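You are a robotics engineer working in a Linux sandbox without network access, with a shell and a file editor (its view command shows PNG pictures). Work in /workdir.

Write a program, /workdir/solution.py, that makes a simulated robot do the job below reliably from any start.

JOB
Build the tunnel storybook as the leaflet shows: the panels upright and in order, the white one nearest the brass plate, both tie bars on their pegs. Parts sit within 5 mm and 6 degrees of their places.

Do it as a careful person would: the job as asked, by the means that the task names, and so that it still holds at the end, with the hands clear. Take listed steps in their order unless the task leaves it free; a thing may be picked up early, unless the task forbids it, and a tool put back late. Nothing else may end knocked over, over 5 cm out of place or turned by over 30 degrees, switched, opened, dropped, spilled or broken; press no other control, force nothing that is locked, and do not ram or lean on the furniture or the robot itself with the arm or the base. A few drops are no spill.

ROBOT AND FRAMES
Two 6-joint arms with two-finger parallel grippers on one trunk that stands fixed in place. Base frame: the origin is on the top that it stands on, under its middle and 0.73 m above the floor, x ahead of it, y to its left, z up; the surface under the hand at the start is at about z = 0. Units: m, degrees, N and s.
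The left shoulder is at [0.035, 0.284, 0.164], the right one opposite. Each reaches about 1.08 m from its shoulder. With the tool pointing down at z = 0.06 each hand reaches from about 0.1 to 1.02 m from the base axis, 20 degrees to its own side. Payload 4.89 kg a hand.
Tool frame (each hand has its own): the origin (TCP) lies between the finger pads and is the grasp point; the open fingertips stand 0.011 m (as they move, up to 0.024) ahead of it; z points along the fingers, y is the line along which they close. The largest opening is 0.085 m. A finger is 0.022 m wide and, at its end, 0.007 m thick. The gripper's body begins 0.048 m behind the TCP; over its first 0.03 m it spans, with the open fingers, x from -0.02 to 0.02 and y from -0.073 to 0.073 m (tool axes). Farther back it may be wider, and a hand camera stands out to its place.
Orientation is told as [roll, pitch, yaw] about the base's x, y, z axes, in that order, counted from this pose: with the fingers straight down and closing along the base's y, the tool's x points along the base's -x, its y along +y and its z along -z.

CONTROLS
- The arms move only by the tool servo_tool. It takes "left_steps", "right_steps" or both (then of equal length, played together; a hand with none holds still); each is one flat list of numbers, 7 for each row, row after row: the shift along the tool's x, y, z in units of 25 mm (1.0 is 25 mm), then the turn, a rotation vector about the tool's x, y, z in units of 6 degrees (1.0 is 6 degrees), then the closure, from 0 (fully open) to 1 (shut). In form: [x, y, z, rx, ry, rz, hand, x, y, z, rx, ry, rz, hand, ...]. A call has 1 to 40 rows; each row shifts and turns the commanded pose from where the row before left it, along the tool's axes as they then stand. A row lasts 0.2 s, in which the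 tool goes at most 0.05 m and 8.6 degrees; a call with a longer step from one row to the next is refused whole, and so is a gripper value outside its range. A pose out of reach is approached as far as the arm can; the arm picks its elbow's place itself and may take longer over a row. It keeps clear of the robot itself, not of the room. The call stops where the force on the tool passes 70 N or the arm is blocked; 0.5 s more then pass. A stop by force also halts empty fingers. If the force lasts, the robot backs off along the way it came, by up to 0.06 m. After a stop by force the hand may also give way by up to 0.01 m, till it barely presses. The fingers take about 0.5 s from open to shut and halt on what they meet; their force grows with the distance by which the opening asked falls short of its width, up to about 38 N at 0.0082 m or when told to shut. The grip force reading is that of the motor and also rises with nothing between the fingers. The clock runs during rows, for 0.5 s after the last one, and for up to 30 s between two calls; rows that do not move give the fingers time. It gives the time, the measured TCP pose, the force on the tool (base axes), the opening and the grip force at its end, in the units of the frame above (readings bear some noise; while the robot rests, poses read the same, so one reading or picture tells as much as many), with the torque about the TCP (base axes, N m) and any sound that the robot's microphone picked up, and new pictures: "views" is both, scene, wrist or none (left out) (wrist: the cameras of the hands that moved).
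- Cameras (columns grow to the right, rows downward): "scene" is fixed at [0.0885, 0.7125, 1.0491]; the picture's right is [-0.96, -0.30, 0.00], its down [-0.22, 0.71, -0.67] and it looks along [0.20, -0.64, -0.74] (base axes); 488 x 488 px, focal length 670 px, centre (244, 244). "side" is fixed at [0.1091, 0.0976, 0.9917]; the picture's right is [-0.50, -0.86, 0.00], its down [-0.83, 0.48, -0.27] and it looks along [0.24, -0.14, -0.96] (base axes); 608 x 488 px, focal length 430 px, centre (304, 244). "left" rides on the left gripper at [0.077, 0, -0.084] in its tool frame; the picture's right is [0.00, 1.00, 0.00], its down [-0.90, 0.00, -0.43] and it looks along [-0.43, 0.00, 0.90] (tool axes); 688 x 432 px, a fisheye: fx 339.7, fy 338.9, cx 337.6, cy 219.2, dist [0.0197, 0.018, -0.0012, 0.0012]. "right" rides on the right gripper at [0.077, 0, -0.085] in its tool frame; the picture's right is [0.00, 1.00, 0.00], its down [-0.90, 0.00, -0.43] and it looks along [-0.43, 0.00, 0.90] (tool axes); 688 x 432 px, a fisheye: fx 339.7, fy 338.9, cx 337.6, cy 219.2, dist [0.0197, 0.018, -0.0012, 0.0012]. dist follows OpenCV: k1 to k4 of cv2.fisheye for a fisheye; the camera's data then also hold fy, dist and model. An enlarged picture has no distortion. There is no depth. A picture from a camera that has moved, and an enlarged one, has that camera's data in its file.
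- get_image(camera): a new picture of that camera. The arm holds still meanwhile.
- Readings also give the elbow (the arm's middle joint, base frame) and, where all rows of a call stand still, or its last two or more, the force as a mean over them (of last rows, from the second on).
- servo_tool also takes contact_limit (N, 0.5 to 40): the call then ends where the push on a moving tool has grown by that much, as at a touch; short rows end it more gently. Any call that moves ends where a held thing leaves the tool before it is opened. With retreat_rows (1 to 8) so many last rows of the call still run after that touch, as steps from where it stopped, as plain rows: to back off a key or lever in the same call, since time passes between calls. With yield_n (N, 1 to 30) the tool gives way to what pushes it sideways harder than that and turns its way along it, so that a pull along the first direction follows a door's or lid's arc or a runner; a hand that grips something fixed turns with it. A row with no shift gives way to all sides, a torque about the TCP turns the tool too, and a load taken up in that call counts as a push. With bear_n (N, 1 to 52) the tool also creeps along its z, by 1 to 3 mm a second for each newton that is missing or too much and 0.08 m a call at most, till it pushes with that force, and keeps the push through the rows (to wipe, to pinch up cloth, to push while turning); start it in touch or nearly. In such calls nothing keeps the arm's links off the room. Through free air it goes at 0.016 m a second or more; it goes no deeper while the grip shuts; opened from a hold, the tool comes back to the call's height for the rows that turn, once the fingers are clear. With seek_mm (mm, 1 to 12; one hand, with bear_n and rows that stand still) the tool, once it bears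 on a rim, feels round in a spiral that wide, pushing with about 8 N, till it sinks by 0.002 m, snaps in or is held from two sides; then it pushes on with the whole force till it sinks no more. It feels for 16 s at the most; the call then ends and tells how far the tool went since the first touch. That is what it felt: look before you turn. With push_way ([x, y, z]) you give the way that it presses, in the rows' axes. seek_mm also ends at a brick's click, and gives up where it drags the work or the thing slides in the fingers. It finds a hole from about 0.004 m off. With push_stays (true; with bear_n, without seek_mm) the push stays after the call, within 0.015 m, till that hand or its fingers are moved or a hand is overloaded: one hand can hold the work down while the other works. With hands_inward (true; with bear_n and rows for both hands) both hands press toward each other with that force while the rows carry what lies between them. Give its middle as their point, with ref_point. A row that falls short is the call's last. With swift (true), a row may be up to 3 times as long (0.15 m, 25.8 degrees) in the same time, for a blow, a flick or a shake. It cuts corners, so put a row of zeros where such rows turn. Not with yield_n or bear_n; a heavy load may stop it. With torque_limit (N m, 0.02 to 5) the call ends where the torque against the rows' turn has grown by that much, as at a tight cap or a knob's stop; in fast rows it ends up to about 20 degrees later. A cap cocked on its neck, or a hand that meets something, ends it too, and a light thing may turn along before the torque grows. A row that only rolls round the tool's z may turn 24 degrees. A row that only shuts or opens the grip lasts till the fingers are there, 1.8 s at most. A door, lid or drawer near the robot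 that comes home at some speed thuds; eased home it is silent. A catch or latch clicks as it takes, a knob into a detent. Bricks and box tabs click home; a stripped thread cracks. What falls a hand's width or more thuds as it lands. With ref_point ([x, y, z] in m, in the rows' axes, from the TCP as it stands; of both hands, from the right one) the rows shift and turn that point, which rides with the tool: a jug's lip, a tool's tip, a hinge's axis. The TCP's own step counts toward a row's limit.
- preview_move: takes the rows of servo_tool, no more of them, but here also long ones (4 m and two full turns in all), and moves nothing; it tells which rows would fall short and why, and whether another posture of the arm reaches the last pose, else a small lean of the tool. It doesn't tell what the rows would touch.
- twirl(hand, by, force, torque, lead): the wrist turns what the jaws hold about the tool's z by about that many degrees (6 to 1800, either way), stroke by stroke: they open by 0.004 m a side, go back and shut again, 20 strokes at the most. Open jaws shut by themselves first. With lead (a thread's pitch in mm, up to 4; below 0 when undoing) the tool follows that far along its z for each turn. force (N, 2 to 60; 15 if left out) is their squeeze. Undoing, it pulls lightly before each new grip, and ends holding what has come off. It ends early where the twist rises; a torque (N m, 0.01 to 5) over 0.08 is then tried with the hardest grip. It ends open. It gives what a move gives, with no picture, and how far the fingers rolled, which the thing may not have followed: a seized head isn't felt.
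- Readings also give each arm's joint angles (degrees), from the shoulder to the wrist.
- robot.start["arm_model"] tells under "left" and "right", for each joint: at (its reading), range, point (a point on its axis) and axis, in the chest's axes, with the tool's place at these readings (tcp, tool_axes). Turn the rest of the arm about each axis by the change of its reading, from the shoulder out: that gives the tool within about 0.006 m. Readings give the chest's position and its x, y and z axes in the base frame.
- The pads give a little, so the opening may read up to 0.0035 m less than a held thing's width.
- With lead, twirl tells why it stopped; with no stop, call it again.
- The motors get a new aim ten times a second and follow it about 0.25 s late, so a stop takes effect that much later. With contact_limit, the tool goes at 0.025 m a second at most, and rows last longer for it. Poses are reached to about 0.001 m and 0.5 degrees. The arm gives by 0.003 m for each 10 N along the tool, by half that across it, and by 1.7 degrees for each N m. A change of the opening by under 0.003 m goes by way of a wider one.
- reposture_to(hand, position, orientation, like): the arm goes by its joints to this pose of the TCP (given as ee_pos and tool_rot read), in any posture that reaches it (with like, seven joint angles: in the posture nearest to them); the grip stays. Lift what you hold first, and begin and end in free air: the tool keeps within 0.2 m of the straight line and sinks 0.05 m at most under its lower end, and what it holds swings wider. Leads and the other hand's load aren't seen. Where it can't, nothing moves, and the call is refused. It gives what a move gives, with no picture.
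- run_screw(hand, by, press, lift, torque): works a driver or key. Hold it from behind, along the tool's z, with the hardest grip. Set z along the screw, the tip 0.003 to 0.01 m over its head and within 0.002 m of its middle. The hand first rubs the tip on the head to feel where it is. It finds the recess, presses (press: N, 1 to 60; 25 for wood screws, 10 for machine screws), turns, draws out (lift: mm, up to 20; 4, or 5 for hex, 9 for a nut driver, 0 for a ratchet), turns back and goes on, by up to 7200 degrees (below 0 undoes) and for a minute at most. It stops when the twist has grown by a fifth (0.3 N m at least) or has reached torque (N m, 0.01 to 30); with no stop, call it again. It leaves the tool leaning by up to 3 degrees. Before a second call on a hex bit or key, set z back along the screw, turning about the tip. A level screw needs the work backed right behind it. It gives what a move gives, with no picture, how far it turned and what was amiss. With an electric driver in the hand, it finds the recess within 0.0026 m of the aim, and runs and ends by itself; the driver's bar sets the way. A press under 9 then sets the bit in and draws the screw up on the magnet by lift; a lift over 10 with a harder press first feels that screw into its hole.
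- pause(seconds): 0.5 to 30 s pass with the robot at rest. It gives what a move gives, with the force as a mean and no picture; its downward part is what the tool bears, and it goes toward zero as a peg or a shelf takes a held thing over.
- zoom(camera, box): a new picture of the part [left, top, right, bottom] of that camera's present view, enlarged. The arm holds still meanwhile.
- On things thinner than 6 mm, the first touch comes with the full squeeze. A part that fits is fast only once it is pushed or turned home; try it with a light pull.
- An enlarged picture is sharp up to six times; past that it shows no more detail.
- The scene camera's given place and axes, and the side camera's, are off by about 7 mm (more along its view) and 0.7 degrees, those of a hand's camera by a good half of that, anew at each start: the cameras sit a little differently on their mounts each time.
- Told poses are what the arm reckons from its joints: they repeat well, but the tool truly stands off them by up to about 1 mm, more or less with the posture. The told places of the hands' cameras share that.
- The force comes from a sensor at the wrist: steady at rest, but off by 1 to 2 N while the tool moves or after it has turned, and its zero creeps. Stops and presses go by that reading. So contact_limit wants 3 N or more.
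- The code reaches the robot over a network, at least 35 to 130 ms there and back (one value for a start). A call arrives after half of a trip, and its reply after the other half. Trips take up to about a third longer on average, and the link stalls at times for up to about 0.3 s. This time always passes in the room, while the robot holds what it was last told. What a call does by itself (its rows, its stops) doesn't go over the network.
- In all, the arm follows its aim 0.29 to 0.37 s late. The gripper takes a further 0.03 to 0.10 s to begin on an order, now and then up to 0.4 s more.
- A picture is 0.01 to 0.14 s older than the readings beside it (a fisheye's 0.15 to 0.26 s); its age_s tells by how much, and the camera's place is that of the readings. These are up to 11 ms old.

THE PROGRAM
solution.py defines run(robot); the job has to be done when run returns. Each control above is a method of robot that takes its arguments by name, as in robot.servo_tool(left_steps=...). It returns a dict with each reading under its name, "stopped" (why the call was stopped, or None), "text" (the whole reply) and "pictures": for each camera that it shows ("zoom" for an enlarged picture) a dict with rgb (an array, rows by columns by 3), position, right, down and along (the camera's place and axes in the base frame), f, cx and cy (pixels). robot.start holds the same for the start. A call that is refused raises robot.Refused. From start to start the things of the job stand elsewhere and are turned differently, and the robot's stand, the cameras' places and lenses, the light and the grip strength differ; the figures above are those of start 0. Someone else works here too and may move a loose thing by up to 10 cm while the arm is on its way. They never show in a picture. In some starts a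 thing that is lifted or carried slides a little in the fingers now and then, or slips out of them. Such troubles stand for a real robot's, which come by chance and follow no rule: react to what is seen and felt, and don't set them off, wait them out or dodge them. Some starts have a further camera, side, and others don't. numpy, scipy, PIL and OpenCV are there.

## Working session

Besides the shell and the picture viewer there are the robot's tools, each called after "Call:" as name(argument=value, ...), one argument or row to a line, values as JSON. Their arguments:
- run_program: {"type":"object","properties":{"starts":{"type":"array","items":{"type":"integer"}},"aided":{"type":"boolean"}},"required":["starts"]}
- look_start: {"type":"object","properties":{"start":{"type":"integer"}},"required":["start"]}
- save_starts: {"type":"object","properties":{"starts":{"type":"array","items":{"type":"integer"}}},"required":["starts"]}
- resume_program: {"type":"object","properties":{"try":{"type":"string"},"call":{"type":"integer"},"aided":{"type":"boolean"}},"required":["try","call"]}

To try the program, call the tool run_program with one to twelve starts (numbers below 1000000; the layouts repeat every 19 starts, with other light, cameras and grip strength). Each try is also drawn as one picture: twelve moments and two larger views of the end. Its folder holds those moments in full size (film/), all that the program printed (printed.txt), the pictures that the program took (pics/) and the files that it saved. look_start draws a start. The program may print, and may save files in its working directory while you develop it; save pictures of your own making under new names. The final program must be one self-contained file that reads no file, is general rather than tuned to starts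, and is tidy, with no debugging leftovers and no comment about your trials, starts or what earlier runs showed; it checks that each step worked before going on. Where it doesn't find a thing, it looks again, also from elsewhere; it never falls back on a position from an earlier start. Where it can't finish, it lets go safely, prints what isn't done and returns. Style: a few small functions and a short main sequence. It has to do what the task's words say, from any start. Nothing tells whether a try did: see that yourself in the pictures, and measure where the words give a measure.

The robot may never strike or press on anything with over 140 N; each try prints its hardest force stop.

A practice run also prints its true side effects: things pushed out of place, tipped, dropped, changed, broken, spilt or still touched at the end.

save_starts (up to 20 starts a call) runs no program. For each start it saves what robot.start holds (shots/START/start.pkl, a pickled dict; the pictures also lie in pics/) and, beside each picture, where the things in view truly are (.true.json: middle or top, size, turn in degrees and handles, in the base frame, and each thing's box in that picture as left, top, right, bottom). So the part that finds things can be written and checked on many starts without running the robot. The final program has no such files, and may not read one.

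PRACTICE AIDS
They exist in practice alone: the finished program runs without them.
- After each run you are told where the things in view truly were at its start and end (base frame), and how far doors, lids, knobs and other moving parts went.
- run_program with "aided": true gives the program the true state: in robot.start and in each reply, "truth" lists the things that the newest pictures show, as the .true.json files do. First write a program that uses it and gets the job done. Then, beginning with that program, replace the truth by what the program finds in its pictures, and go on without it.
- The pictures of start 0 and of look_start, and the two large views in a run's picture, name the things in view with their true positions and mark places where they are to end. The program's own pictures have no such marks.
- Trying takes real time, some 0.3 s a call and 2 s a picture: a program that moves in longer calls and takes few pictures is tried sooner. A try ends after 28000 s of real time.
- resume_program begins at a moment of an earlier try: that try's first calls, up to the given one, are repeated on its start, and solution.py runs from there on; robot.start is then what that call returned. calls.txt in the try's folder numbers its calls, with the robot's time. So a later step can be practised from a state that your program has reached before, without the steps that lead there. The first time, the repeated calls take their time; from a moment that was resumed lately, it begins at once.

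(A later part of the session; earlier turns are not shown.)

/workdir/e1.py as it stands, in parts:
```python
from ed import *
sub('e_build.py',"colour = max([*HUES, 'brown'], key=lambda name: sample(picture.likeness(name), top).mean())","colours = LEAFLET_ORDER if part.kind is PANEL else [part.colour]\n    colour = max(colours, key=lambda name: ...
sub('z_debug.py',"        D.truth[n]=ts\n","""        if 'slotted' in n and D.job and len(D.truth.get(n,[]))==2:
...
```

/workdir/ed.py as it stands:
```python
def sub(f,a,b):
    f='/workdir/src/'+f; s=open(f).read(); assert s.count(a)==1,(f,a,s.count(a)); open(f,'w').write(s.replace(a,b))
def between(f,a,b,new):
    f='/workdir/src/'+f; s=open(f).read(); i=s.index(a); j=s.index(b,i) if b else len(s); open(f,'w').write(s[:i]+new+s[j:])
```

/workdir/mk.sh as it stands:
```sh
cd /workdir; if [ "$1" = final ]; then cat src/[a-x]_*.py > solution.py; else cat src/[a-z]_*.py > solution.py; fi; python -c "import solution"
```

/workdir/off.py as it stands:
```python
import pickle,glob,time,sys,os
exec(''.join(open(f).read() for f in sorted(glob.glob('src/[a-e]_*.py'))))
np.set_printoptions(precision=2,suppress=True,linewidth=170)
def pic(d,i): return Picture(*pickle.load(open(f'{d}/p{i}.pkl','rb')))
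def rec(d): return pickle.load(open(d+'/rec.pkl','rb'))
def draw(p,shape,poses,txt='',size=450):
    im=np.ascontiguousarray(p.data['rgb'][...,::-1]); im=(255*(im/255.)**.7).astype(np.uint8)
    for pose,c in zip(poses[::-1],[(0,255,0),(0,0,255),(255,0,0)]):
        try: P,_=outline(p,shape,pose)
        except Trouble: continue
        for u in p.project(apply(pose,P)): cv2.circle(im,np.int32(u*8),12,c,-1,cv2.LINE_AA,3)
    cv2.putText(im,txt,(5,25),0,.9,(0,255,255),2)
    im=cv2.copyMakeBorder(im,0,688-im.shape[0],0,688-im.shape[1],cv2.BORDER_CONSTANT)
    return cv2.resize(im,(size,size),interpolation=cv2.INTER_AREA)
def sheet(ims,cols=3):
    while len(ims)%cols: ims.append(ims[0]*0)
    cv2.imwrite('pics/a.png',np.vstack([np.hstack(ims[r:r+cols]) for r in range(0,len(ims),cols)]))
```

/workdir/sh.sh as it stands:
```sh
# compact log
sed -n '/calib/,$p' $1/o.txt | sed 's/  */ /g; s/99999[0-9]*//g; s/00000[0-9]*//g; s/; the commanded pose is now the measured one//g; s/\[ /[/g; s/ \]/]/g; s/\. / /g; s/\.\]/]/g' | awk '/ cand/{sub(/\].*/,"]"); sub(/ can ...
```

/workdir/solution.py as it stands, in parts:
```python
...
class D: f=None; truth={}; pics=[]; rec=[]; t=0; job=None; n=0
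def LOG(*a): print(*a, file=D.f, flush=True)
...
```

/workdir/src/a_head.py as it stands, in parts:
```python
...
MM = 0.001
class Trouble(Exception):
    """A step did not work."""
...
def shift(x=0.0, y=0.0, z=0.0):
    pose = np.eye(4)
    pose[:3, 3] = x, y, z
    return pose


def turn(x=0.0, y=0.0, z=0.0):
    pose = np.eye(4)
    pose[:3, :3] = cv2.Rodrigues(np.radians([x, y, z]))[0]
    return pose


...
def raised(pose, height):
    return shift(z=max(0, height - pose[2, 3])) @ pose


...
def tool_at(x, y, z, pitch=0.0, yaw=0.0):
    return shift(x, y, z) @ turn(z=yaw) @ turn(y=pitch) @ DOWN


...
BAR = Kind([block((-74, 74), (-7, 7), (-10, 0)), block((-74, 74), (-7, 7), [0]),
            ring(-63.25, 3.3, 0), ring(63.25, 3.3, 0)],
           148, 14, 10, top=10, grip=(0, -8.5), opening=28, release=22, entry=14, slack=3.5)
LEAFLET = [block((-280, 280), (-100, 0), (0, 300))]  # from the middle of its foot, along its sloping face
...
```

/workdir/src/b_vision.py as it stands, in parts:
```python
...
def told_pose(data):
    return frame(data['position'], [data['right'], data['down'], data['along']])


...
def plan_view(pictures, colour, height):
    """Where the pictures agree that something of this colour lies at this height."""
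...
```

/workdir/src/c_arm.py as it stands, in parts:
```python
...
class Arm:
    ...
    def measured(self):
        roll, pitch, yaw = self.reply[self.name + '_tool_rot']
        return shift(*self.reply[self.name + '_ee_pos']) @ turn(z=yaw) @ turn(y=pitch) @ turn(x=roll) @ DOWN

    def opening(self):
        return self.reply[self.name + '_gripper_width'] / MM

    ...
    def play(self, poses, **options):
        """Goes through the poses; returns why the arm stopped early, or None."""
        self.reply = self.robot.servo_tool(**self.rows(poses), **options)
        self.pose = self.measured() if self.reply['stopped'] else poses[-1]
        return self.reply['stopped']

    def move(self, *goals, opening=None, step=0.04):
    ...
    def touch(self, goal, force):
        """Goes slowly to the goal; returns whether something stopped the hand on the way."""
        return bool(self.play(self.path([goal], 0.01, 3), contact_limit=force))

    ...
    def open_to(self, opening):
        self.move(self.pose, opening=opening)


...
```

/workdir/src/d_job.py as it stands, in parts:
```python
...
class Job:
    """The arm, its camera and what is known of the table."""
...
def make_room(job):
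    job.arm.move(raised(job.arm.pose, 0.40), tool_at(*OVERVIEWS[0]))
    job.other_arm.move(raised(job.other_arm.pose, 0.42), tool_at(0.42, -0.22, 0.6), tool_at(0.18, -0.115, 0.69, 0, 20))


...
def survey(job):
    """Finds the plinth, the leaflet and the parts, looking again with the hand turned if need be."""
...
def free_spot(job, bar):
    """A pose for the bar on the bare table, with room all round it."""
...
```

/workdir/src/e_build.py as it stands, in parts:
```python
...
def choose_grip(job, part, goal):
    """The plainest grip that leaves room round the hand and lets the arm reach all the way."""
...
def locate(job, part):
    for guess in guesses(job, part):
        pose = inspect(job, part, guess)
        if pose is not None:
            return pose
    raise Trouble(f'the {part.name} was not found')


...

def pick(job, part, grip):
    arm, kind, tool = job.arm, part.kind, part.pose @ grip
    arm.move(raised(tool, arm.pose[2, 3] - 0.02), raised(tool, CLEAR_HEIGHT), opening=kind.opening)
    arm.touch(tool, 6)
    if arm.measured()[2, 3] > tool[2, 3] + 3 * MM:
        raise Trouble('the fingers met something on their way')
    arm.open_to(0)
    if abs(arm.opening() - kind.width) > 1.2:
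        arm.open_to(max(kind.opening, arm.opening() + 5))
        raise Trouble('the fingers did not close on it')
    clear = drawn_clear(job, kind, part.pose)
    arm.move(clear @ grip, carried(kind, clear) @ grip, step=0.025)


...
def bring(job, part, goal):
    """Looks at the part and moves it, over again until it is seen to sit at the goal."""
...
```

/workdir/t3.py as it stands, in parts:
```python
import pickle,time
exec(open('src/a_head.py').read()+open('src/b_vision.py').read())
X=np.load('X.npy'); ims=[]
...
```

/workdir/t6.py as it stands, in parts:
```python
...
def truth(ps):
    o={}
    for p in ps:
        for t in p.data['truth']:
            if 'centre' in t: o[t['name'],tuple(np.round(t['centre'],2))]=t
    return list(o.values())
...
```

```bash
cd /workdir; sed -n '/^table/,$p' runs/029_start46/o.txt | cut -c1-160
```

```text
table -1.8373668846367215 [0.22, -0.6, 0.74]
   -1.8373668846367215 [0.11, -0.51, 0.67]
   -0.8373668846367206 [-0.25, -0.82, 0.45]
   -0.8373668846367206 [-0.19, -0.97, 0.64]
   0.06263311536328087 [-0.38, -0.6, 0.41]
ask 0 up 3.1 F 41.9 w 14.0 14.0 ([0.203, -0.066, 0.011], -102.0, 1)
ask 0 up 3.9 F 42.0 w 14.0 14.0 ([0.203, -0.067, 0.011], -102.0, 0)
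ask 0 up 4.2 F 41.7 w 14.0 14.0 ([0.203, -0.067, 0.011], -102.0, 1)
ask 0 up 5.9 F 41.6 w 14.0 14.0 ([0.203, -0.066, 0.011], -102.0, 0)
   STOP 68 stopped in row 3 (left hand): the held thing left the tool; the commanded pose is now the measured one
ask 0 up 6.8 F 31.9 w 0.0 0.0 ([0.203, -0.066, 0.005], -102.0, 0)
   STOP 73 stopped in row 3 (left hand): the held thing left the tool; the commanded pose is now the measured one
ask 0 up 7.3 F 31.8 w 0.0 0.0 ([0.203, -0.066, 0.005], -102.0, 0)
ask 10 up 3.0 F 14.3 w 14.0 14.0 ([0.203, -0.066, 0.011], -102.0, 0)
ask 10 up 4.1 F 16.4 w 14.0 14.0 ([0.203, -0.066, 0.011], -102.0, 0)
ask 10 up 4.2 F 15.9 w 14.0 14.0 ([0.203, -0.066, 0.012], -102.0, 1)
ask 10 up 6.0 F 15.8 w 14.0 14.0 ([0.203, -0.065, 0.011], -102.0, 1)
ask 10 up 6.9 F 0.1 w 9.9 10.4 ([0.203, -0.065, 0.005], -102.0, 0)
ask 10 up 7.5 F 0.0 w 10.4 10.4 ([0.203, -0.065, 0.005], -102.0, 0)
ask 12 up 1.4 F 5.8 w 14.0 14.0 ([0.204, -0.065, 0.012], -102.0, 0)
ask 12 up 3.9 F 8.2 w 14.0 14.0 ([0.204, -0.065, 0.011], -102.0, 0)
ask 12 up 4.8 F 8.5 w 14.0 14.0 ([0.204, -0.065, 0.011], -102.0, 0)
ask 12 up 6.4 F 0.0 w 11.6 11.6 ([0.204, -0.065, 0.005], -102.0, 0)
ask 12 up 5.1 F 7.9 w 14.0 14.0 ([0.204, -0.065, 0.012], -102.0, 0)
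ask 12 up 8.1 F 0.6 w 11.6 11.6 ([0.204, -0.065, 0.005], -102.0, 0)
END calls 135 t 251.1 real 248 cpu 35
```

```bash
cd /workdir; sed -n 36,44p runs/029_start46/calls.txt; cat > src/y_test.py <<'E'
def resumed(robot):
    robot.start['arm_model']={'left':{'point':[[0.06,0.42,0]]},'right':{'point':[[0.06,-0.42,0]]}}
    robot.start['pictures']=robot.get_image(camera='left')['pictures']
    return Job(robot)
def run(robot):
    job=resumed(robot); arm=job.arm; arm.closure=1-28/85
    tool=shift(z=.0255-arm.pose[2,3])@arm.pose
    def st(tag): LOG(tag,'%.1f'%((arm.measured()-tool)[2,3]/MM),arm.reply.get('left_mean force',arm.reply['left_contact_force']),arm.opening())
    for z in (0,-1.5,-3,-4.5,-6):
        arm.move(shift(z=z*MM)@tool,step=.01); st(z)
    for lim in (4,6,6):
        arm.move(shift(z=.03)@tool,opening=28); arm.touch(shift(z=-.008)@tool,lim); st(('touch',lim)); arm.open_to(0); st('  shut')
    for n in (2,3):
        arm.move(shift(z=.03)@tool,opening=28); arm.touch(tool,6); arm.play([arm.pose]*4,bear_n=n); st(('bear',n)); arm.pose=arm.measured(); arm.open_to(0); st('  shut')
    arm.open_to(28); arm.move(shift(z=.03)@tool)
E
sh mk.sh
```

```text
36 76.7 s servo_tool
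37 76.8 s zoom
38 77.1 s preview_move
39 79.1 s servo_tool
40 81.7 s servo_tool
41 83.0 s servo_tool
42 84.4 s servo_tool
43 85.8 s servo_tool
44 87.1 s servo_tool
```

Call:
resume_program(
  try="029_start46",
  call=39,
  aided=true,
)

```text
start 46: the program ran to its end; ended at 119 s after 25 calls; force stops 0; side effects: none; picture: runs/030_start46/film.png
truly, at the start (base frame, m): black pleated side middle [0.377, 0.147, 0.069], turned -174.0 degrees; black pleated side middle [0.428, -0.307, 0.069], turned 176.0 degrees; white painted panel middle [0.334, -0.3, 0.051], turned -94.0 degrees; green painted panel middle [0.194, 0.127, 0.051], turned -84.0 degrees; yellow painted panel middle [0.244, -0.293, 0.051], turned -94.0 degrees; teal painted panel middle [0.328, 0.141, 0.051], turned -84.0 degrees; pink painted panel middle [0.379, -0.303, 0.051], turned -94.0 degrees; blue painted panel middle [0.238, 0.132, 0.051], turned -84.0 degrees; red painted panel middle [0.289, -0.296, 0.051], turned -94.0 degrees; orange painted panel middle [0.283, 0.136, 0.051], turned -84.0 degrees; dark tie bar middle [0.203, -0.065, 0.005], turned -102.0 degrees; dark tie bar middle [0.515, -0.041, 0.005], turned 90.0 degrees; storybook leaflet middle [0.663, -0.075, 0.133], turned -86.0 degrees; orange page flap middle [0.455, 0.42, 0.012], turned to -0.0 degrees (shut 180.0, open 0.0); brown front cover middle [0.54, 0.442, 0.014], turned -90.0 degrees; slotted rack middle [0.291, 0.137, 0.01], turned -84.0 degrees
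truly, at the end (base frame, m): black pleated side middle [0.377, 0.147, 0.069], turned -174.0 degrees; black pleated side middle [0.428, -0.307, 0.069], turned 176.0 degrees; white painted panel middle [0.334, -0.3, 0.051], turned -94.0 degrees; green painted panel middle [0.194, 0.127, 0.051], turned -84.0 degrees; yellow painted panel middle [0.244, -0.293, 0.051], turned -94.0 degrees; teal painted panel middle [0.328, 0.141, 0.051], turned -84.0 degrees; pink painted panel middle [0.379, -0.303, 0.051], turned -94.0 degrees; blue painted panel middle [0.238, 0.132, 0.051], turned -84.0 degrees; red painted panel middle [0.289, -0.296, 0.051], turned -94.0 degrees; orange painted panel middle [0.283, 0.136, 0.051], turned -84.0 degrees; dark tie bar middle [0.204, -0.064, 0.005], turned -102.0 degrees; dark tie bar middle [0.515, -0.041, 0.005], turned 90.0 degrees; dark wooden plinth middle [0.39, -0.062, 0.019], turned -90.0 degrees; slotted rack middle [0.291, 0.137, 0.01], turned -84.0 degrees; slotted rack middle [0.342, -0.3, 0.01], turned -94.0 degrees
truly, parts that move: orange page flap turns from 180 (shut) to 0 (open) degrees: -0 at the start, -0 to -0 on the way, -0 at the end
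```

```bash
cd /workdir; cat runs/030_start46/o.txt | cut -c1-160
```

```text
0 0.1 [-1.97, 11.09, 1.94] 27.599999999999998
-1.5 -1.1 [-2.04, 11.45, 1.92] 27.599999999999998
-3 -2.0 [-2.3, 12.07, 4.76] 28.0
-4.5 -2.0 [-2.69, 12.84, 7.38] 28.0
-6 -2.0 [-3.5, 15.55, 18.09] 28.400000000000002
  touch 1 6.1
('touch', 4) -1.9 [0.2, 1.2, 2.4] 28.0
  shut -1.4 [-0.52, 1.01, 3.4] 14.0
  touch 1 6.2
('touch', 6) -1.8 [-0.5, 0.0, 1.9] 28.0
  shut -1.1 [-0.97, 0.82, 2.62] 14.0
  touch 1 6.3
('touch', 6) -1.7 [-0.9, 0.8, 1.6] 27.599999999999998
  shut -1.2 [-0.34, 0.43, 1.9] 14.0
('bear', 2) -1.5 [-0.44, 0.1, 1.32] 27.599999999999998
  shut -1.3 [-0.41, 0.38, 1.23] 14.0
('bear', 3) -1.8 [0.13, 0.29, 0.75] 28.0
  shut -1.3 [-1.31, 0.48, 4.17] 14.0
END calls 25 t 119.1 real 30 cpu 0
```

```bash
cd /workdir; python - <<'E'
from ed import *
sub('a_head.py','grip=(0, -8.5)','grip=(0, -9.5)')
sub('e_build.py','''def pick(job, part, grip):
''','''def tip_over(arm):
    """With one fingertip, pushes the bar between the open fingers from its narrow side onto its broad one."""
    for aside, up in ((8, 8), (14, 5)):
        arm.touch(shift(z=up * MM) @ arm.pose @ shift(y=aside * MM), 6)


def pick(job, part, grip):
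''')
sub('e_build.py','''    if abs(arm.opening() - kind.width) > 1.2:
        arm.open_to(max(kind.opening, arm.opening() + 5))
        raise Trouble('the fingers did not close on it')
''','''    width = arm.opening()
    if abs(width - kind.width) > 1.2:
        arm.open_to(max(kind.opening, width + 5))
        if kind is BAR and abs(width - BAR.height) < 1.2:
            tip_over(arm)
        raise Trouble(f'the fingers closed to {width:.0f} mm instead of {kind.width:.0f}')
''')
E
cat > src/y_test.py <<'E'
def run(robot):
    job=Job(robot); arm=job.arm; make_room(job); survey(job)
    bar=min(job.parts[-2:],key=lambda b:b.pose[0,3]); spot=free_spot(job,bar); bring(job,bar,spot)
    def tr():
        t=min(D.truth['dark tie bar'],key=lambda t:norm(t['centre']-spot[:3,3])); return t['centre'],t['yaw'],t['tilt']
    for rep in range(3):
        for k in range(4):
            bar.pose=locate(job,bar); tool=bar.pose@choose_grip(job,bar,bar.pose)
            arm.move(raised(tool,.06),opening=28); arm.move(shift(z=5*MM)@tool)
            arm.move(*[shift(z=(5+u)*MM)@tool@shift(y=(7+a)*MM) for a,u in ((0,0),(3+k,2.5),(6+2*k,5),(10+3*k,7),(15+3*k,8.5),(20+3*k,10))],step=.001)
            LOG('stood',tr()); arm.move(raised(arm.pose,.19))
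            if 60<tr()[2]<120: break
        if rep==1: bar.pose=None
        spot=spot@shift(x=.01*(-1)**rep)
        bring(job,bar,spot); LOG('done',tr())
E
sh mk.sh
```

```text
(no output)
```

Call:
run_program(
  starts=[46,47,51],
  aided=true,
)

```text
start 46: the program ran to its end; ended at 429 s after 223 calls; force stops 0; side effects: none; picture: runs/031_start46/film.png
truly, at the start (base frame, m): black pleated side middle [0.377, 0.147, 0.069], turned -174.0 degrees; black pleated side middle [0.428, -0.307, 0.069], turned 176.0 degrees; white painted panel middle [0.334, -0.3, 0.051], turned -94.0 degrees; green painted panel middle [0.194, 0.127, 0.051], turned -84.0 degrees; yellow painted panel middle [0.244, -0.293, 0.051], turned -94.0 degrees; teal painted panel middle [0.328, 0.141, 0.051], turned -84.0 degrees; pink painted panel middle [0.379, -0.303, 0.051], turned -94.0 degrees; blue painted panel middle [0.238, 0.132, 0.051], turned -84.0 degrees; red painted panel middle [0.289, -0.296, 0.051], turned -94.0 degrees; orange painted panel middle [0.283, 0.136, 0.051], turned -84.0 degrees; dark tie bar middle [0.203, -0.065, 0.005], turned -102.0 degrees; dark tie bar middle [0.515, -0.041, 0.005], turned 90.0 degrees; storybook leaflet middle [0.663, -0.075, 0.133], turned -86.0 degrees; orange page flap middle [0.455, 0.42, 0.012], turned to -0.0 degrees (shut 180.0, open 0.0); brown front cover middle [0.54, 0.442, 0.014], turned -90.0 degrees; slotted rack middle [0.291, 0.137, 0.01], turned -84.0 degrees
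truly, at the end (base frame, m): black pleated side middle [0.377, 0.147, 0.069], turned -174.0 degrees; black pleated side middle [0.428, -0.307, 0.069], turned 176.0 degrees; white painted panel middle [0.334, -0.3, 0.051], turned -94.0 degrees; green painted panel middle [0.194, 0.127, 0.051], turned -84.0 degrees; yellow painted panel middle [0.244, -0.293, 0.051], turned -94.0 degrees; teal painted panel middle [0.328, 0.141, 0.051], turned -84.0 degrees; pink painted panel middle [0.379, -0.303, 0.051], turned -94.0 degrees; blue painted panel middle [0.238, 0.132, 0.051], turned -84.0 degrees; red painted panel middle [0.289, -0.296, 0.051], turned -94.0 degrees; orange painted panel middle [0.283, 0.136, 0.051], turned -84.0 degrees; dark tie bar middle [0.124, 0.014, 0.005], turned -75.0 degrees; dark tie bar middle [0.515, -0.041, 0.005], turned 90.0 degrees; slotted rack middle [0.291, 0.137, 0.01], turned -84.0 degrees; dark wooden plinth middle [0.39, -0.062, 0.019], turned -90.0 degrees; slotted rack middle [0.342, -0.3, 0.01], turned -94.0 degrees
truly, parts that move: orange page flap turns from 180 (shut) to 0 (open) degrees: -0 at the start, -0 to -0 on the way, -0 at the end; purple page flap turns from 180 (shut) to 0 (open) degrees: -0 at the start, -0 to -0 on the way, -0 at the end

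start 47: the program ran to its end; ended at 413 s after 223 calls; force stops 0; side effects: none; picture: runs/031_start47/film.png
truly, at the start (base frame, m): black pleated side middle [0.412, 0.134, 0.069], turned 168.0 degrees; black pleated side middle [0.359, -0.31, 0.069], turned 172.0 degrees; white painted panel middle [0.265, -0.297, 0.051], turned -98.0 degrees; green painted panel middle [0.231, 0.173, 0.051], turned -102.0 degrees; yellow painted panel middle [0.176, -0.284, 0.051], turned -98.0 degrees; teal painted panel middle [0.363, 0.144, 0.051], turned -102.0 degrees; pink painted panel middle [0.31, -0.303, 0.051], turned -98.0 degrees; blue painted panel middle [0.275, 0.163, 0.051], turned -102.0 degrees; red painted panel middle [0.221, -0.29, 0.051], turned -98.0 degrees; orange painted panel middle [0.319, 0.154, 0.051], turned -102.0 degrees; dark tie bar middle [0.147, -0.146, 0.005], turned 5.0 degrees; dark tie bar middle [0.479, -0.09, 0.005], turned 70.0 degrees; storybook leaflet middle [0.624, -0.062, 0.133], turned -90.0 degrees; dark wooden plinth middle [0.34, -0.062, 0.019], turned -90.0 degrees; brown front cover middle [0.49, 0.442, 0.014], turned -90.0 degrees; slotted rack middle [0.273, -0.298, 0.01], turned -98.0 degrees
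truly, at the end (base frame, m): black pleated side middle [0.412, 0.134, 0.069], turned 168.0 degrees; black pleated side middle [0.359, -0.31, 0.069], turned 172.0 degrees; white painted panel middle [0.265, -0.297, 0.051], turned -98.0 degrees; green painted panel middle [0.231, 0.173, 0.051], turned -102.0 degrees; yellow painted panel middle [0.176, -0.284, 0.051], turned -98.0 degrees; teal painted panel middle [0.363, 0.144, 0.051], turned -102.0 degrees; pink painted panel middle [0.31, -0.303, 0.051], turned -98.0 degrees; blue painted panel middle [0.275, 0.163, 0.051], turned -102.0 degrees; red painted panel middle [0.221, -0.29, 0.051], turned -98.0 degrees; orange painted panel middle [0.319, 0.154, 0.051], turned -102.0 degrees; dark tie bar middle [0.147, -0.146, 0.005], turned 5.0 degrees; dark tie bar middle [0.18, -0.011, 0.005], turned 90.0 degrees; dark wooden plinth middle [0.34, -0.062, 0.019], turned -90.0 degrees; slotted rack middle [0.327, 0.152, 0.01], turned -102.0 degrees; slotted rack middle [0.273, -0.298, 0.01], turned -98.0 degrees; storybook leaflet middle [0.624, -0.062, 0.133], turned -90.0 degrees
truly, parts that move: purple page flap turns from 180 (shut) to 0 (open) degrees: -0 at the start, -0 to -0 on the way, -0 at the end

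start 51: the program ran to its end; ended at 407 s after 222 calls; force stops 0; side effects: none; picture: runs/031_start51/film.png
truly, at the start (base frame, m): black pleated side middle [0.395, 0.168, 0.069], turned -161.0 degrees; black pleated side middle [0.513, -0.324, 0.069], turned 178.0 degrees; white painted panel middle [0.418, -0.32, 0.051], turned -92.0 degrees; green painted panel middle [0.221, 0.107, 0.051], turned -71.0 degrees; yellow painted panel middle [0.328, -0.317, 0.051], turned -92.0 degrees; teal painted panel middle [0.348, 0.152, 0.051], turned -71.0 degrees; pink painted panel middle [0.463, -0.322, 0.051], turned -92.0 degrees; blue painted panel middle [0.263, 0.122, 0.051], turned -71.0 degrees; red painted panel middle [0.373, -0.319, 0.051], turned -92.0 degrees; orange painted panel middle [0.306, 0.137, 0.051], turned -71.0 degrees; dark tie bar middle [0.137, -0.147, 0.005], turned -113.0 degrees; dark tie bar middle [0.533, -0.093, 0.005], turned -95.0 degrees; storybook leaflet middle [0.669, -0.139, 0.133], turned -88.0 degrees; slotted rack middle [0.426, -0.321, 0.01], turned -92.0 degrees; dark wooden plinth middle [0.39, -0.112, 0.019], turned -90.0 degrees; brown front cover middle [0.54, 0.392, 0.014], turned -90.0 degrees
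truly, at the end (base frame, m): black pleated side middle [0.399, 0.173, 0.069], turned -161.0 degrees; black pleated side middle [0.513, -0.324, 0.069], turned 178.0 degrees; white painted panel middle [0.418, -0.32, 0.051], turned -92.0 degrees; green painted panel middle [0.226, 0.112, 0.051], turned -71.0 degrees; yellow painted panel middle [0.328, -0.317, 0.051], turned -92.0 degrees; teal painted panel middle [0.352, 0.156, 0.051], turned -71.0 degrees; pink painted panel middle [0.463, -0.322, 0.051], turned -92.0 degrees; blue painted panel middle [0.267, 0.126, 0.051], turned -71.0 degrees; red painted panel middle [0.373, -0.319, 0.051], turned -92.0 degrees; orange painted panel middle [0.31, 0.141, 0.051], turned -71.0 degrees; dark tie bar middle [0.169, -0.017, 0.005], turned -45.0 degrees; dark tie bar middle [0.533, -0.093, 0.005], turned -95.0 degrees; dark wooden plinth middle [0.39, -0.112, 0.019], turned -90.0 degrees; slotted rack middle [0.317, 0.144, 0.01], turned -71.0 degrees; slotted rack middle [0.426, -0.321, 0.01], turned -92.0 degrees
truly, parts that move: orange page flap turns from 180 (shut) to 0 (open) degrees: -0 at the start, -0 to -0 on the way, -0 at the end; purple page flap turns from 180 (shut) to 0 (open) degrees: -0 at the start, -0 to -0 on the way, -0 at the end
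```

```bash
cd /workdir; for d in runs/031*; do sh sh.sh $d | tail -n +2 | sed 's/MOVED[^|]*|//g; s/grip [^|]*|//g; s/SLID[^|]*|//g' | cut -c1-900; done
```

```text
# 34 front tie bar | r0.75 f1.00 seen 37 [0.8 -0.9 0.2 0.1 0] |   r0.70 f0.93 held 45 [-0.4 1.2 0] err [-0 0.2 -0.1 -0.1 3] | touch 1 11.0 | r0.71 f1.00 seen 52 [0.6 -1 0.1 -0.1 0] | r0.72 f0.99 seen 55 [0.6 -1 0.2 -0.1 0] | stood ([0.13, 0.005, 0.005], -75.0, 0) | r0.70 f0.99 seen 63 [0.5 -1 0.4 -0.1 0] | stood ([0.133, 0.006, 0.005], -75.0, 0) | r0.71 f0.99 seen 71 [0 -0.7 0.4 -0.1 0] | stood ([0.137, 0.007, 0.005], -75.0, 0) | r0.71 f0.98 seen 79 [0.1 -1.2 0.5 -0.2 0] | stood ([0.141, 0.008, 0.005], -75.0, 0) |
# 85 front tie bar | r0.71 f0.99 seen 88 [0.5 -1.2 0.6 -0.5 0] |  r0.72 f0.96 held 96 [-0.7 -0.1 0] err [-0.1 0.3 0.2 0.2 0] | touch 1 10.8 | r0.71 f0.99 seen 103 [0.4 -0.3 0.1 0.3 0] |done ([0.124, 0.014, 0.005], -75.0, 0) | r0.71 f1.00 seen 106 [0.4 -0.2 0.2 0.3 0] | stood ([0.127, 0.015, 0.005], -75.0, 0) | r0.67 f0.99 seen 114 [-0.2 -0.2 0.3 0.3 0] | stood ([0.13, 0.016, 0.005], -75.0, 0) | r0.68 f0.99 seen 122 [0.1 -0.6 0.4 0.4 0] | stood ([0.134, 0.017, 0.005], -75.0, 0) | r0.68 f0.99 seen 131 [-0.3 -0.2 0.4 0.4 0] | stood ([0.14, 0.019, 0.005], -72.0, 0) |
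# 137 front tie bar | left side [-3.1 3.9 0 0 3]; right side [0.9 6.6 0 1 3]; orange panel [-2.1 -0.8 0 0 0]; red panel [0.1 -1 0 -2 0]; blue panel [0 -0 0 0 0]; pink panel [3 -0.8 0 1 0]; teal panel [1 -0.1 0 0 0]; yellow panel [-1 -0.1 0 1 0]; green panel [-7.2 -1.3 0 0 0]; white panel [0 -0 0 1 0]; back tie bar [1 -1 0 0 0]; front tie bar [1 -0.3 0 0 0]; r0.69 f0.99 seen 156 [-0.2 -0.2 0.1 -0.2 0] |  r0.75 f0.94 held 164 [0.3 1 0] err [-0.3 -0.3 0.3 0 1] | touch 1 10.6 | r0.71 f0.99 seen 171 [0.2 -0.3 0.1 -0 0] |done ([0.126, 0.004, 0.005], -75.0, 0) | r0.72 f1.00 seen 174 [0.2 -0.3 0.3 -0 0] | stood ([0.129, 0.005, 0.005], -75.0, 0) | r0.71 f1.00 seen 182 [0.2 -1.1 0.4 -0.1 0] | stood ([0.132, 0.005, 0.005], -75.0, 0) | r0.69 f0.99 seen 190 [0.6 -0.8 0.4 -0.2 0] | stood ([0.136, 0.006, 0.005], -75.0, 0) | r0.71 f0.97 seen 199 [0.7 -0.8 0.4 -0.2 0] | stood ([0.139, 0.007, 0.005], -75.
# 205 front tie bar | r0.71 f0.99 seen 208 [0.7 -1.2 0.5 -0.3 0] |  r0.71 f0.93 held 216 [-0.3 -0.6 0] err [-0.2 -0.1 0.9 -0.2 2] | touch 1 10.2 | r0.72 f0.99 seen 223 [-0.2 -0.6 0.1 -0.2 0] |done ([0.124, 0.014, 0.005], -75.0, 0) |
END calls 223 t 429.2 real 424 cpu 71 |
# 34 back tie bar | r0.67 f0.97 seen 37 [0.7 -1.1 0.1 -0.5 0] |  r0.76 f0.91 held 45 [-0.8 1.2 0] err [-1.1 0.2 0.9 0 1] | touch 1 11.4 | r0.78 f1.00 seen 52 [-0.1 -1 0.1 -0 0] | r0.77 f1.00 seen 55 [0.1 -1.3 0.3 0 0] | stood ([0.184, -0.02, 0.005], 90.0, 0) | r0.81 f0.99 seen 63 [-0.2 -0.7 0.4 -0.2 0] | stood ([0.19, -0.021, 0.005], 90.0, 0) | r0.79 f1.00 seen 71 [0.4 -0.1 0.5 0 0] | stood ([0.195, -0.021, 0.005], 90.0, 0) | r0.78 f0.99 seen 80 [0.4 -1 0.6 0.1 0] | stood ([0.201, -0.021, 0.005], 90.0, 0) |
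# 86 back tie bar | r0.78 f0.99 seen 89 [0.4 -0.6 0.5 0.1 0] |  r0.73 f0.96 held 97 [-0.9 -0.8 0] err [-0.8 0.1 0.1 0.1 0] | touch 1 10.2 | r0.79 f0.99 seen 104 [-0.2 -0.6 0.1 0.1 0] |done ([0.18, -0.011, 0.005], 90.0, 0) | r0.78 f0.99 seen 107 [0 -0.5 0.3 0.1 0] | stood ([0.184, -0.011, 0.005], 90.0, 0) | r0.78 f0.99 seen 115 [0.2 -0.9 0.4 0.1 0] | stood ([0.188, -0.011, 0.005], 90.0, 0) | r0.80 f0.99 seen 123 [0.1 -1 0.4 0 0] | stood ([0.195, -0.012, 0.005], 90.0, 0) | r0.77 f0.99 seen 132 [0.3 -0.3 0.5 0.1 0] | stood ([0.2, -0.011, 0.005], 90.0, 0) |
# 138 back tie bar | left side [-0.4 6.5 0 0 3]; right side [1.8 5.9 0 -1 3]; orange panel [-2.2 0.6 0 0 0]; red panel [2.1 -0.7 0 -1 0]; blue panel [-3.1 0.4 0 0 0]; pink panel [1 0.2 0 -1 0]; teal panel [-4.1 0.1 0 0 0]; yellow panel [2.3 -1.7 0 -1 0]; green panel [-0.8 -1.2 0 0 0]; white panel [5.1 -0.2 0 -1 0]; back tie bar [1 -0 0 0 0]; front tie bar [87 -0 0 0 0]; r0.78 f0.99 seen 157 [-0.1 -1 -0 0.2 0] |  touch 1 -0.4 | r0.77 f0.98 held 165 [-1.8 0.6 0] err [-1.1 -0.1 0.5 -0.1 0] | touch 1 10.8 | r0.79 f0.99 seen 172 [0.3 -0.4 0.1 -0.2 0] |done ([0.181, -0.021, 0.005], 90.0, 0) | r0.80 f1.00 seen 175 [0.4 -0.3 0.2 -0.2 0] | stood ([0.185, -0.021, 0.005], 90.0, 0) | r0.80 f1.00 seen 183 [0.4 -0.4 0.3 -0.2 0] | stood ([0.19, -0.021, 0.005], 90.0, 0) | r0.80 f1.00 seen 191 [0.9 -1.1 0.3 -0.2 0] | stood ([0.195, -0.021, 0.005], 89.0, 0) | r0.77 f0.99 seen 199 [0.5 -1 0.5 0.4 0] | stoo
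# 205 back tie bar | r0.78 f1.00 seen 208 [0.1 -0.9 0.4 0.4 0] |  r0.74 f0.93 held 216 [-0.8 -1.3 0] err [-1.2 -0.1 0.2 0 1] | touch 1 10.5 | r0.76 f0.99 seen 223 [0 -1.2 0.1 -0.1 0] |done ([0.18, -0.011, 0.005], 90.0, 0) |
END calls 223 t 413.1 real 416 cpu 71 |
# 34 back tie bar | r0.68 f0.94 seen 37 [0.6 0.8 0 -0 0] |  r0.71 f0.93 held 45 [-0.5 -0.1 0] err [-0 0 -0.6 0.3 1] | touch 1 9.7 | r0.65 f0.91 seen 52 [0.7 0.2 -0.1 -0.3 0] | r0.64 f0.90 seen 55 [0.5 0.4 -0.1 -0.3 0] | stood ([0.179, -0.022, 0.005], -45.0, 0) | r0.65 f0.91 seen 63 [1.1 -0.3 -0 -0.3 0] | stood ([0.182, -0.018, 0.005], -45.0, 0) | r0.64 f0.93 seen 71 [0.5 0.1 -0.1 -0.4 0] | stood ([0.185, -0.015, 0.005], -45.0, 0) | r0.63 f0.91 seen 80 [0.3 0 -0.1 -0.4 0] |  RACK 84 [3 3] |stood ([0.189, -0.011, 0.005], -45.0, 0) |
# 86 back tie bar | r0.63 f0.93 seen 89 [-0 0 -0.1 -0.5 0] |  r0.73 f0.94 held 97 [-0.8 -0.2 0] err [0 0.4 0 0 1] | touch 1 9.7 | r0.64 f0.92 seen 104 [0.5 -0.4 -0 -0.2 0] |done ([0.169, -0.017, 0.005], -45.0, 0) | r0.63 f0.91 seen 107 [0.5 -0.5 -0.1 -0.2 0] | stood ([0.172, -0.015, 0.005], -45.0, 0) | r0.65 f0.91 seen 115 [1.1 -0.2 -0 -0.3 0] | stood ([0.174, -0.012, 0.005], -45.0, 0) | r0.64 f0.92 seen 123 [0.8 -0.6 -0 -0.3 0] | stood ([0.177, -0.008, 0.005], -45.0, 0) | r0.65 f0.92 seen 131 [-0.2 -0.4 0 -0.1 0] | stood ([0.181, -0.005, 0.005], -45.0, 0) |
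# 137 back tie bar | left side [2 9.5 0 2 3]; right side [-4.4 7 0 -1 3]; orange panel [1.6 1.6 0 -1 0]; red panel [0.9 1.1 0 -1 0]; blue panel [0.3 1 0 -1 0]; pink panel [1.9 1.1 0 -1 0]; teal panel [-1.9 0.6 0 -1 0]; yellow panel [3 0.2 0 -1 0]; green panel [-4.4 -0.7 0 -1 2]; white panel [0 -0 0 -1 0]; back tie bar [1.4 -0 0 0 0]; front tie bar [0.9 1.1 0 -1 0]; r0.65 f0.92 seen 156 [1.2 -0.4 -0 -0.3 0] |  r0.73 f0.95 held 164 [-0.7 -0 0] err [-0.2 0.1 -0.1 -0.1 0] | touch 1 10.0 | r0.65 f0.91 seen 171 [0.8 -0.1 -0 -0.2 0] |done ([0.177, -0.024, 0.005], -45.0, 0) | r0.64 f0.90 seen 174 [0.9 -0.1 -0 -0.2 0] | stood ([0.178, -0.022, 0.005], -45.0, 0) | r0.64 f0.91 seen 182 [0.3 -0.3 0 -0.1 0] | stood ([0.181, -0.02, 0.005], -45.0, 0) | r0.65 f0.92 seen 190 [0.9 -0.2 0 -0.2 0] | stood ([0.184, -0.016, 0.005], -46.0, 0) | r0.63 f0.92 seen 198 [0.3 0.2 0 0.3 0] | stood ([0.187, -0.013, 0.0
# 204 back tie bar | r0.64 f0.93 seen 207 [0.1 -0.3 -0 -0 0] |  r0.72 f0.95 held 215 [-0.2 0.1 0] err [-0.1 0.2 -0.8 -0.1 0] | touch 1 9.9 | r0.63 f0.90 seen 222 [0.4 -0.2 0 -0.2 0] |done ([0.169, -0.017, 0.005], -45.0, 0) |
END calls 222 t 406.8 real 422 cpu 71 |
```

```bash
cd /workdir; for r in 024 028 031; do awk '/^#/{b=/bar/} b&&/ held /{print $(NF)=="]"?$(NF-1):$NF}' runs/${r}_*/o.txt | tr -d ']' | sort | uniq -c | tr '\n' ' '; echo; done; grep "cand.*tie" runs/028_start47/o.txt runs/031_start47/o.txt | sed 's/  */ /g' | cut -c1-200
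cat > src/y_test.py <<'E'
def run(robot):
    job=Job(robot); arm=job.arm; make_room(job); survey(job)
    bar=job.parts[-2]; spot=shift(.18,-.03,.01)@turn(z=90); bring(job,bar,spot)
    def tr():
        t=min(D.truth['dark tie bar'],key=lambda t:norm(t['centre']-spot[:3,3])); return t['centre'],t['yaw'],t['tilt']
    for rep in range(4):
        for k in range(3):
            bar.pose=locate(job,bar); grip=choose_grip(job,bar,bar.pose); pick(job,bar,grip)
            P=shift(.18,-.03,.055)@turn(y=-60-3*k)@turn(z=90*np.sign(bar.pose[1,0]))
            arm.move(raised(P,.2)@grip); arm.touch(P@grip,4); arm.open_to(24); arm.move(arm.pose@shift(z=-.02),raised(arm.pose,.25)); arm.move(tool_at(.18,-.03,.25))
            LOG('stood',tr())
            if 60<tr()[2]<120: break
        spot=spot@shift(x=.01*(-1)**rep)
        bring(job,bar,spot); LOG('done',tr())
E
sh mk.sh
```

```text
     21 0.       9 1.       1 2.       1 3. 
     19 0.      14 1.       1 180.       1 2.       1 3.       8 one 
      5 0.       5 1.       1 2.       1 3. 
runs/028_start47/o.txt: cand back tie bar [ 4.1 0.5 0. -1. 0. ] [-1. 0.1 0. 1. 0. ] [118. 67. 0. 20. 0.]
runs/028_start47/o.txt: cand front tie bar [90.2 4. 0. -4. 0. ] [-1. 0.1 0. 1. 0. ] [-82. -2.6 0. -4. 0. ]
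runs/028_start47/o.txt: cand front tie bar [-1. 0.1 0. 1. 0. ] [ 408.7 59.2 -126. -18. 0. ]
runs/031_start47/o.txt: cand back tie bar [ 4.1 0.5 0. -1. 0. ] [-1. 0.1 0. 1. 0. ] [118. 67. 0. 20. 0.]
runs/031_start47/o.txt: cand front tie bar [90.8 -1. 0. 2. 0. ] [-1. 0.1 0. 1. 0. ] [-82. -2.6 0. -4. 0. ]
runs/031_start47/o.txt: cand back tie bar [ 1. -0. 0. 0. 0.] [-1. 0.1 0. 1. 0. ] [ 39. -212. 0. 0. 0.]
runs/031_start47/o.txt: cand front tie bar [87. -0. 0. 0. 0.] [ 50. -53. 0. -5. 0.] [-1. 0.1 0. 1. 0. ]
```

Call:
run_program(
  starts=[47],
  aided=true,
)

```text
start 47: the program crashed; ended at 377 s after 194 calls; force stops 0; side effects: none; picture: runs/032_start47/film.png
truly, at the start (base frame, m): black pleated side middle [0.412, 0.134, 0.069], turned 168.0 degrees; black pleated side middle [0.359, -0.31, 0.069], turned 172.0 degrees; white painted panel middle [0.265, -0.297, 0.051], turned -98.0 degrees; green painted panel middle [0.231, 0.173, 0.051], turned -102.0 degrees; yellow painted panel middle [0.176, -0.284, 0.051], turned -98.0 degrees; teal painted panel middle [0.363, 0.144, 0.051], turned -102.0 degrees; pink painted panel middle [0.31, -0.303, 0.051], turned -98.0 degrees; blue painted panel middle [0.275, 0.163, 0.051], turned -102.0 degrees; red painted panel middle [0.221, -0.29, 0.051], turned -98.0 degrees; orange painted panel middle [0.319, 0.154, 0.051], turned -102.0 degrees; dark tie bar middle [0.147, -0.146, 0.005], turned 5.0 degrees; dark tie bar middle [0.479, -0.09, 0.005], turned 70.0 degrees; storybook leaflet middle [0.624, -0.062, 0.133], turned -90.0 degrees; dark wooden plinth middle [0.34, -0.062, 0.019], turned -90.0 degrees; brown front cover middle [0.49, 0.442, 0.014], turned -90.0 degrees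; slotted rack middle [0.273, -0.298, 0.01], turned -98.0 degrees
truly, at the end (base frame, m): black pleated side middle [0.412, 0.134, 0.069], turned 168.0 degrees; black pleated side middle [0.359, -0.31, 0.069], turned 172.0 degrees; white painted panel middle [0.265, -0.297, 0.051], turned -98.0 degrees; green painted panel middle [0.231, 0.173, 0.051], turned -102.0 degrees; yellow painted panel middle [0.176, -0.284, 0.051], turned -98.0 degrees; teal painted panel middle [0.363, 0.144, 0.051], turned -102.0 degrees; pink painted panel middle [0.31, -0.303, 0.051], turned -98.0 degrees; blue painted panel middle [0.275, 0.163, 0.051], turned -102.0 degrees; red painted panel middle [0.221, -0.29, 0.051], turned -98.0 degrees; orange painted panel middle [0.319, 0.154, 0.051], turned -102.0 degrees; dark tie bar middle [0.035, -0.027, 0.005], turned 91.0 degrees; dark tie bar middle [0.28, -0.026, 0.039], turned 106.0 degrees; dark wooden plinth middle [0.34, -0.062, 0.019], turned -90.0 degrees; slotted rack middle [0.327, 0.152, 0.01], turned -102.0 degrees; slotted rack middle [0.273, -0.298, 0.01], turned -98.0 degrees; storybook leaflet middle [0.624, -0.062, 0.133], turned -90.0 degrees
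truly, parts that move: orange page flap turns from 180 (shut) to 0 (open) degrees: -0 at the start, -0 to -0 on the way, -0 at the end; purple page flap turns from 180 (shut) to 0 (open) degrees: -0 at the start, -0 to -0 on the way, -0 at the end
Traceback (most recent call last):
  File "solution.py", line 961, in run
    try: _run(Spy(robot))
         ~~~~^^^^^^^^^^^^
  File "solution.py", line 868, in run
    bring(job,bar,spot); LOG('done',tr())
    ~~~~~^^^^^^^^^^^^^^
  File "solution.py", line 946, in bring
    def bring(job,part,goal): LOG('#',D.n,part.name); return _bring(job,part,goal)
                                                             ~~~~~~^^^^^^^^^^^^^^^
  File "solution.py", line 803, in bring
    part.pose = locate(job, part)
                ~~~~~~^^^^^^^^^^^
  File "solution.py", line 718, in locate
    raise Trouble(f'the {part.name} was not found')
<run_path>.Trouble: the back tie bar was not found
```

```bash
cd /workdir; for d in runs/032*; do sh sh.sh $d | tail -n +2 | sed 's/MOVED[^|]*|//g; s/grip [^|]*|//g; s/SLID[^|]*|//g; s/[a-z]* \(side\|panel\) \[[^;]*;//g' | cut -c1-1100; done
```

```text
# 34 back tie bar | r0.70 f0.98 seen 37 [0.7 -1 0.1 -0.6 0] |  r0.78 f0.94 held 45 [-1.4 0.8 0] err [-0.8 -0.4 0.8 -0.1 1] | touch 1 11.0 | r0.80 f0.99 seen 52 [0.4 -1.1 0.1 -0.2 0] | r0.79 f0.99 seen 55 [0.5 -1.2 0.2 -0.2 0] |   touch 0 148.0 |  SOUND 63 heard: thud |stood ([0.28, -0.026, 0.039], 106.0, 90) |
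# 65 back tie bar | r0.00 f0.00 r0.00 f0.00 seen 71 None |           back tie bar [1.2 1.9 0 1 0]; front tie bar [47 -134.6 -34 -13 90]; r0.60 f0.79 seen 90 [1.3 -0.1 0.1 -0 0] |  r0.73 f0.95 held 98 [-0.4 0.6 0] err [0.7 0.5 0.6 0 1] | touch 1 10.7 | r0.74 f0.99 seen 105 [0.5 -0.9 0.2 -0.1 0] |done ([0.179, -0.02, 0.005], 90.0, 0) | r0.75 f0.99 seen 108 [0.3 -1 0.3 -0.1 0] |   touch 0 148.3 |  SOUND 116 heard: thud |stood ([0.28, -0.026, 0.039], 106.0, 90) |
# 118 back tie bar | r0.00 f0.00 r0.00 f0.00 seen 124 None |           back tie bar [1 -3 0 -1 0]; front tie bar [-85 -1 0 -1 0]; r0.40 f0.50 r0.39 f0.52 seen 147 None | r0.20 f0.25 r0.22 f0.24 seen 153 None | r0.25 f0.30 r0.24 f0.28 seen 159 None |           back tie bar [1 -3 0 -1 0]; front tie bar [-85 -1 0 -1 0]; r0.38 f0.51 r0.39 f0.50 seen 182 None | r0.35 f0.44 r0.33 f0.44 seen 188 None | r0.27 f0.32 r0.23 f0.26 seen 194 None |Traceback (most recent call last): | File "solution.py", line 961, in run | try: _run(Spy(robot)) | ~~~~^^^^^^^^^^^^ | File "solution.py", line 868, in run | bring(job,bar,spot); LOG('done',tr()) | ~~~~~^^^^^^^^^^^^^^ | File "solution.py", line 946, in bring | def bring(job,part,goal): LOG('#',D.n,part.name); return _bring(job,part,goal) | ~~~~~~^^^^^^^^^^^^^^^ | File "solution.py", line 803, in bring | part.pose = locate(job, part) | ~~~~~~^^^^^^^^^^^ | File "solution.py", line 718, in locate | raise Trouble(f'the {part.name} was not found') |<run_path>.Trouble: the back tie bar was not found | |
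END calls 194 t 376.7 real 476 cpu 138 |
```

```bash
cd /workdir; cat > t10.py <<'E'
from off import *
d='runs/032_start47'; R,fix,P,T,M=rec(d); cs=[r[1] for r in R if r[0]=='cand']; ims=[]
for ids in (cs[1],cs[-1]):
    ps=[pic(d,i) for i in ids]
    for p in ps: p.camera=told_pose(p.data)@fix
    pl=plan_view(ps,'brown',.008); ims.append(cv2.resize(cv2.cvtColor(np.uint8(np.clip(pl,0,1)*255)[300::-1,480:130:-1],cv2.COLOR_GRAY2BGR),(688,590)))
ps=[pic(d,i) for i in cs[1]]
cv2.imwrite('pics/a.png',np.vstack([np.hstack(ims),np.hstack([ps[1].data['rgb'][...,::-1],ps[2].data['rgb'][...,::-1]])]))
E
python t10.py
```

```text
(no output)
```

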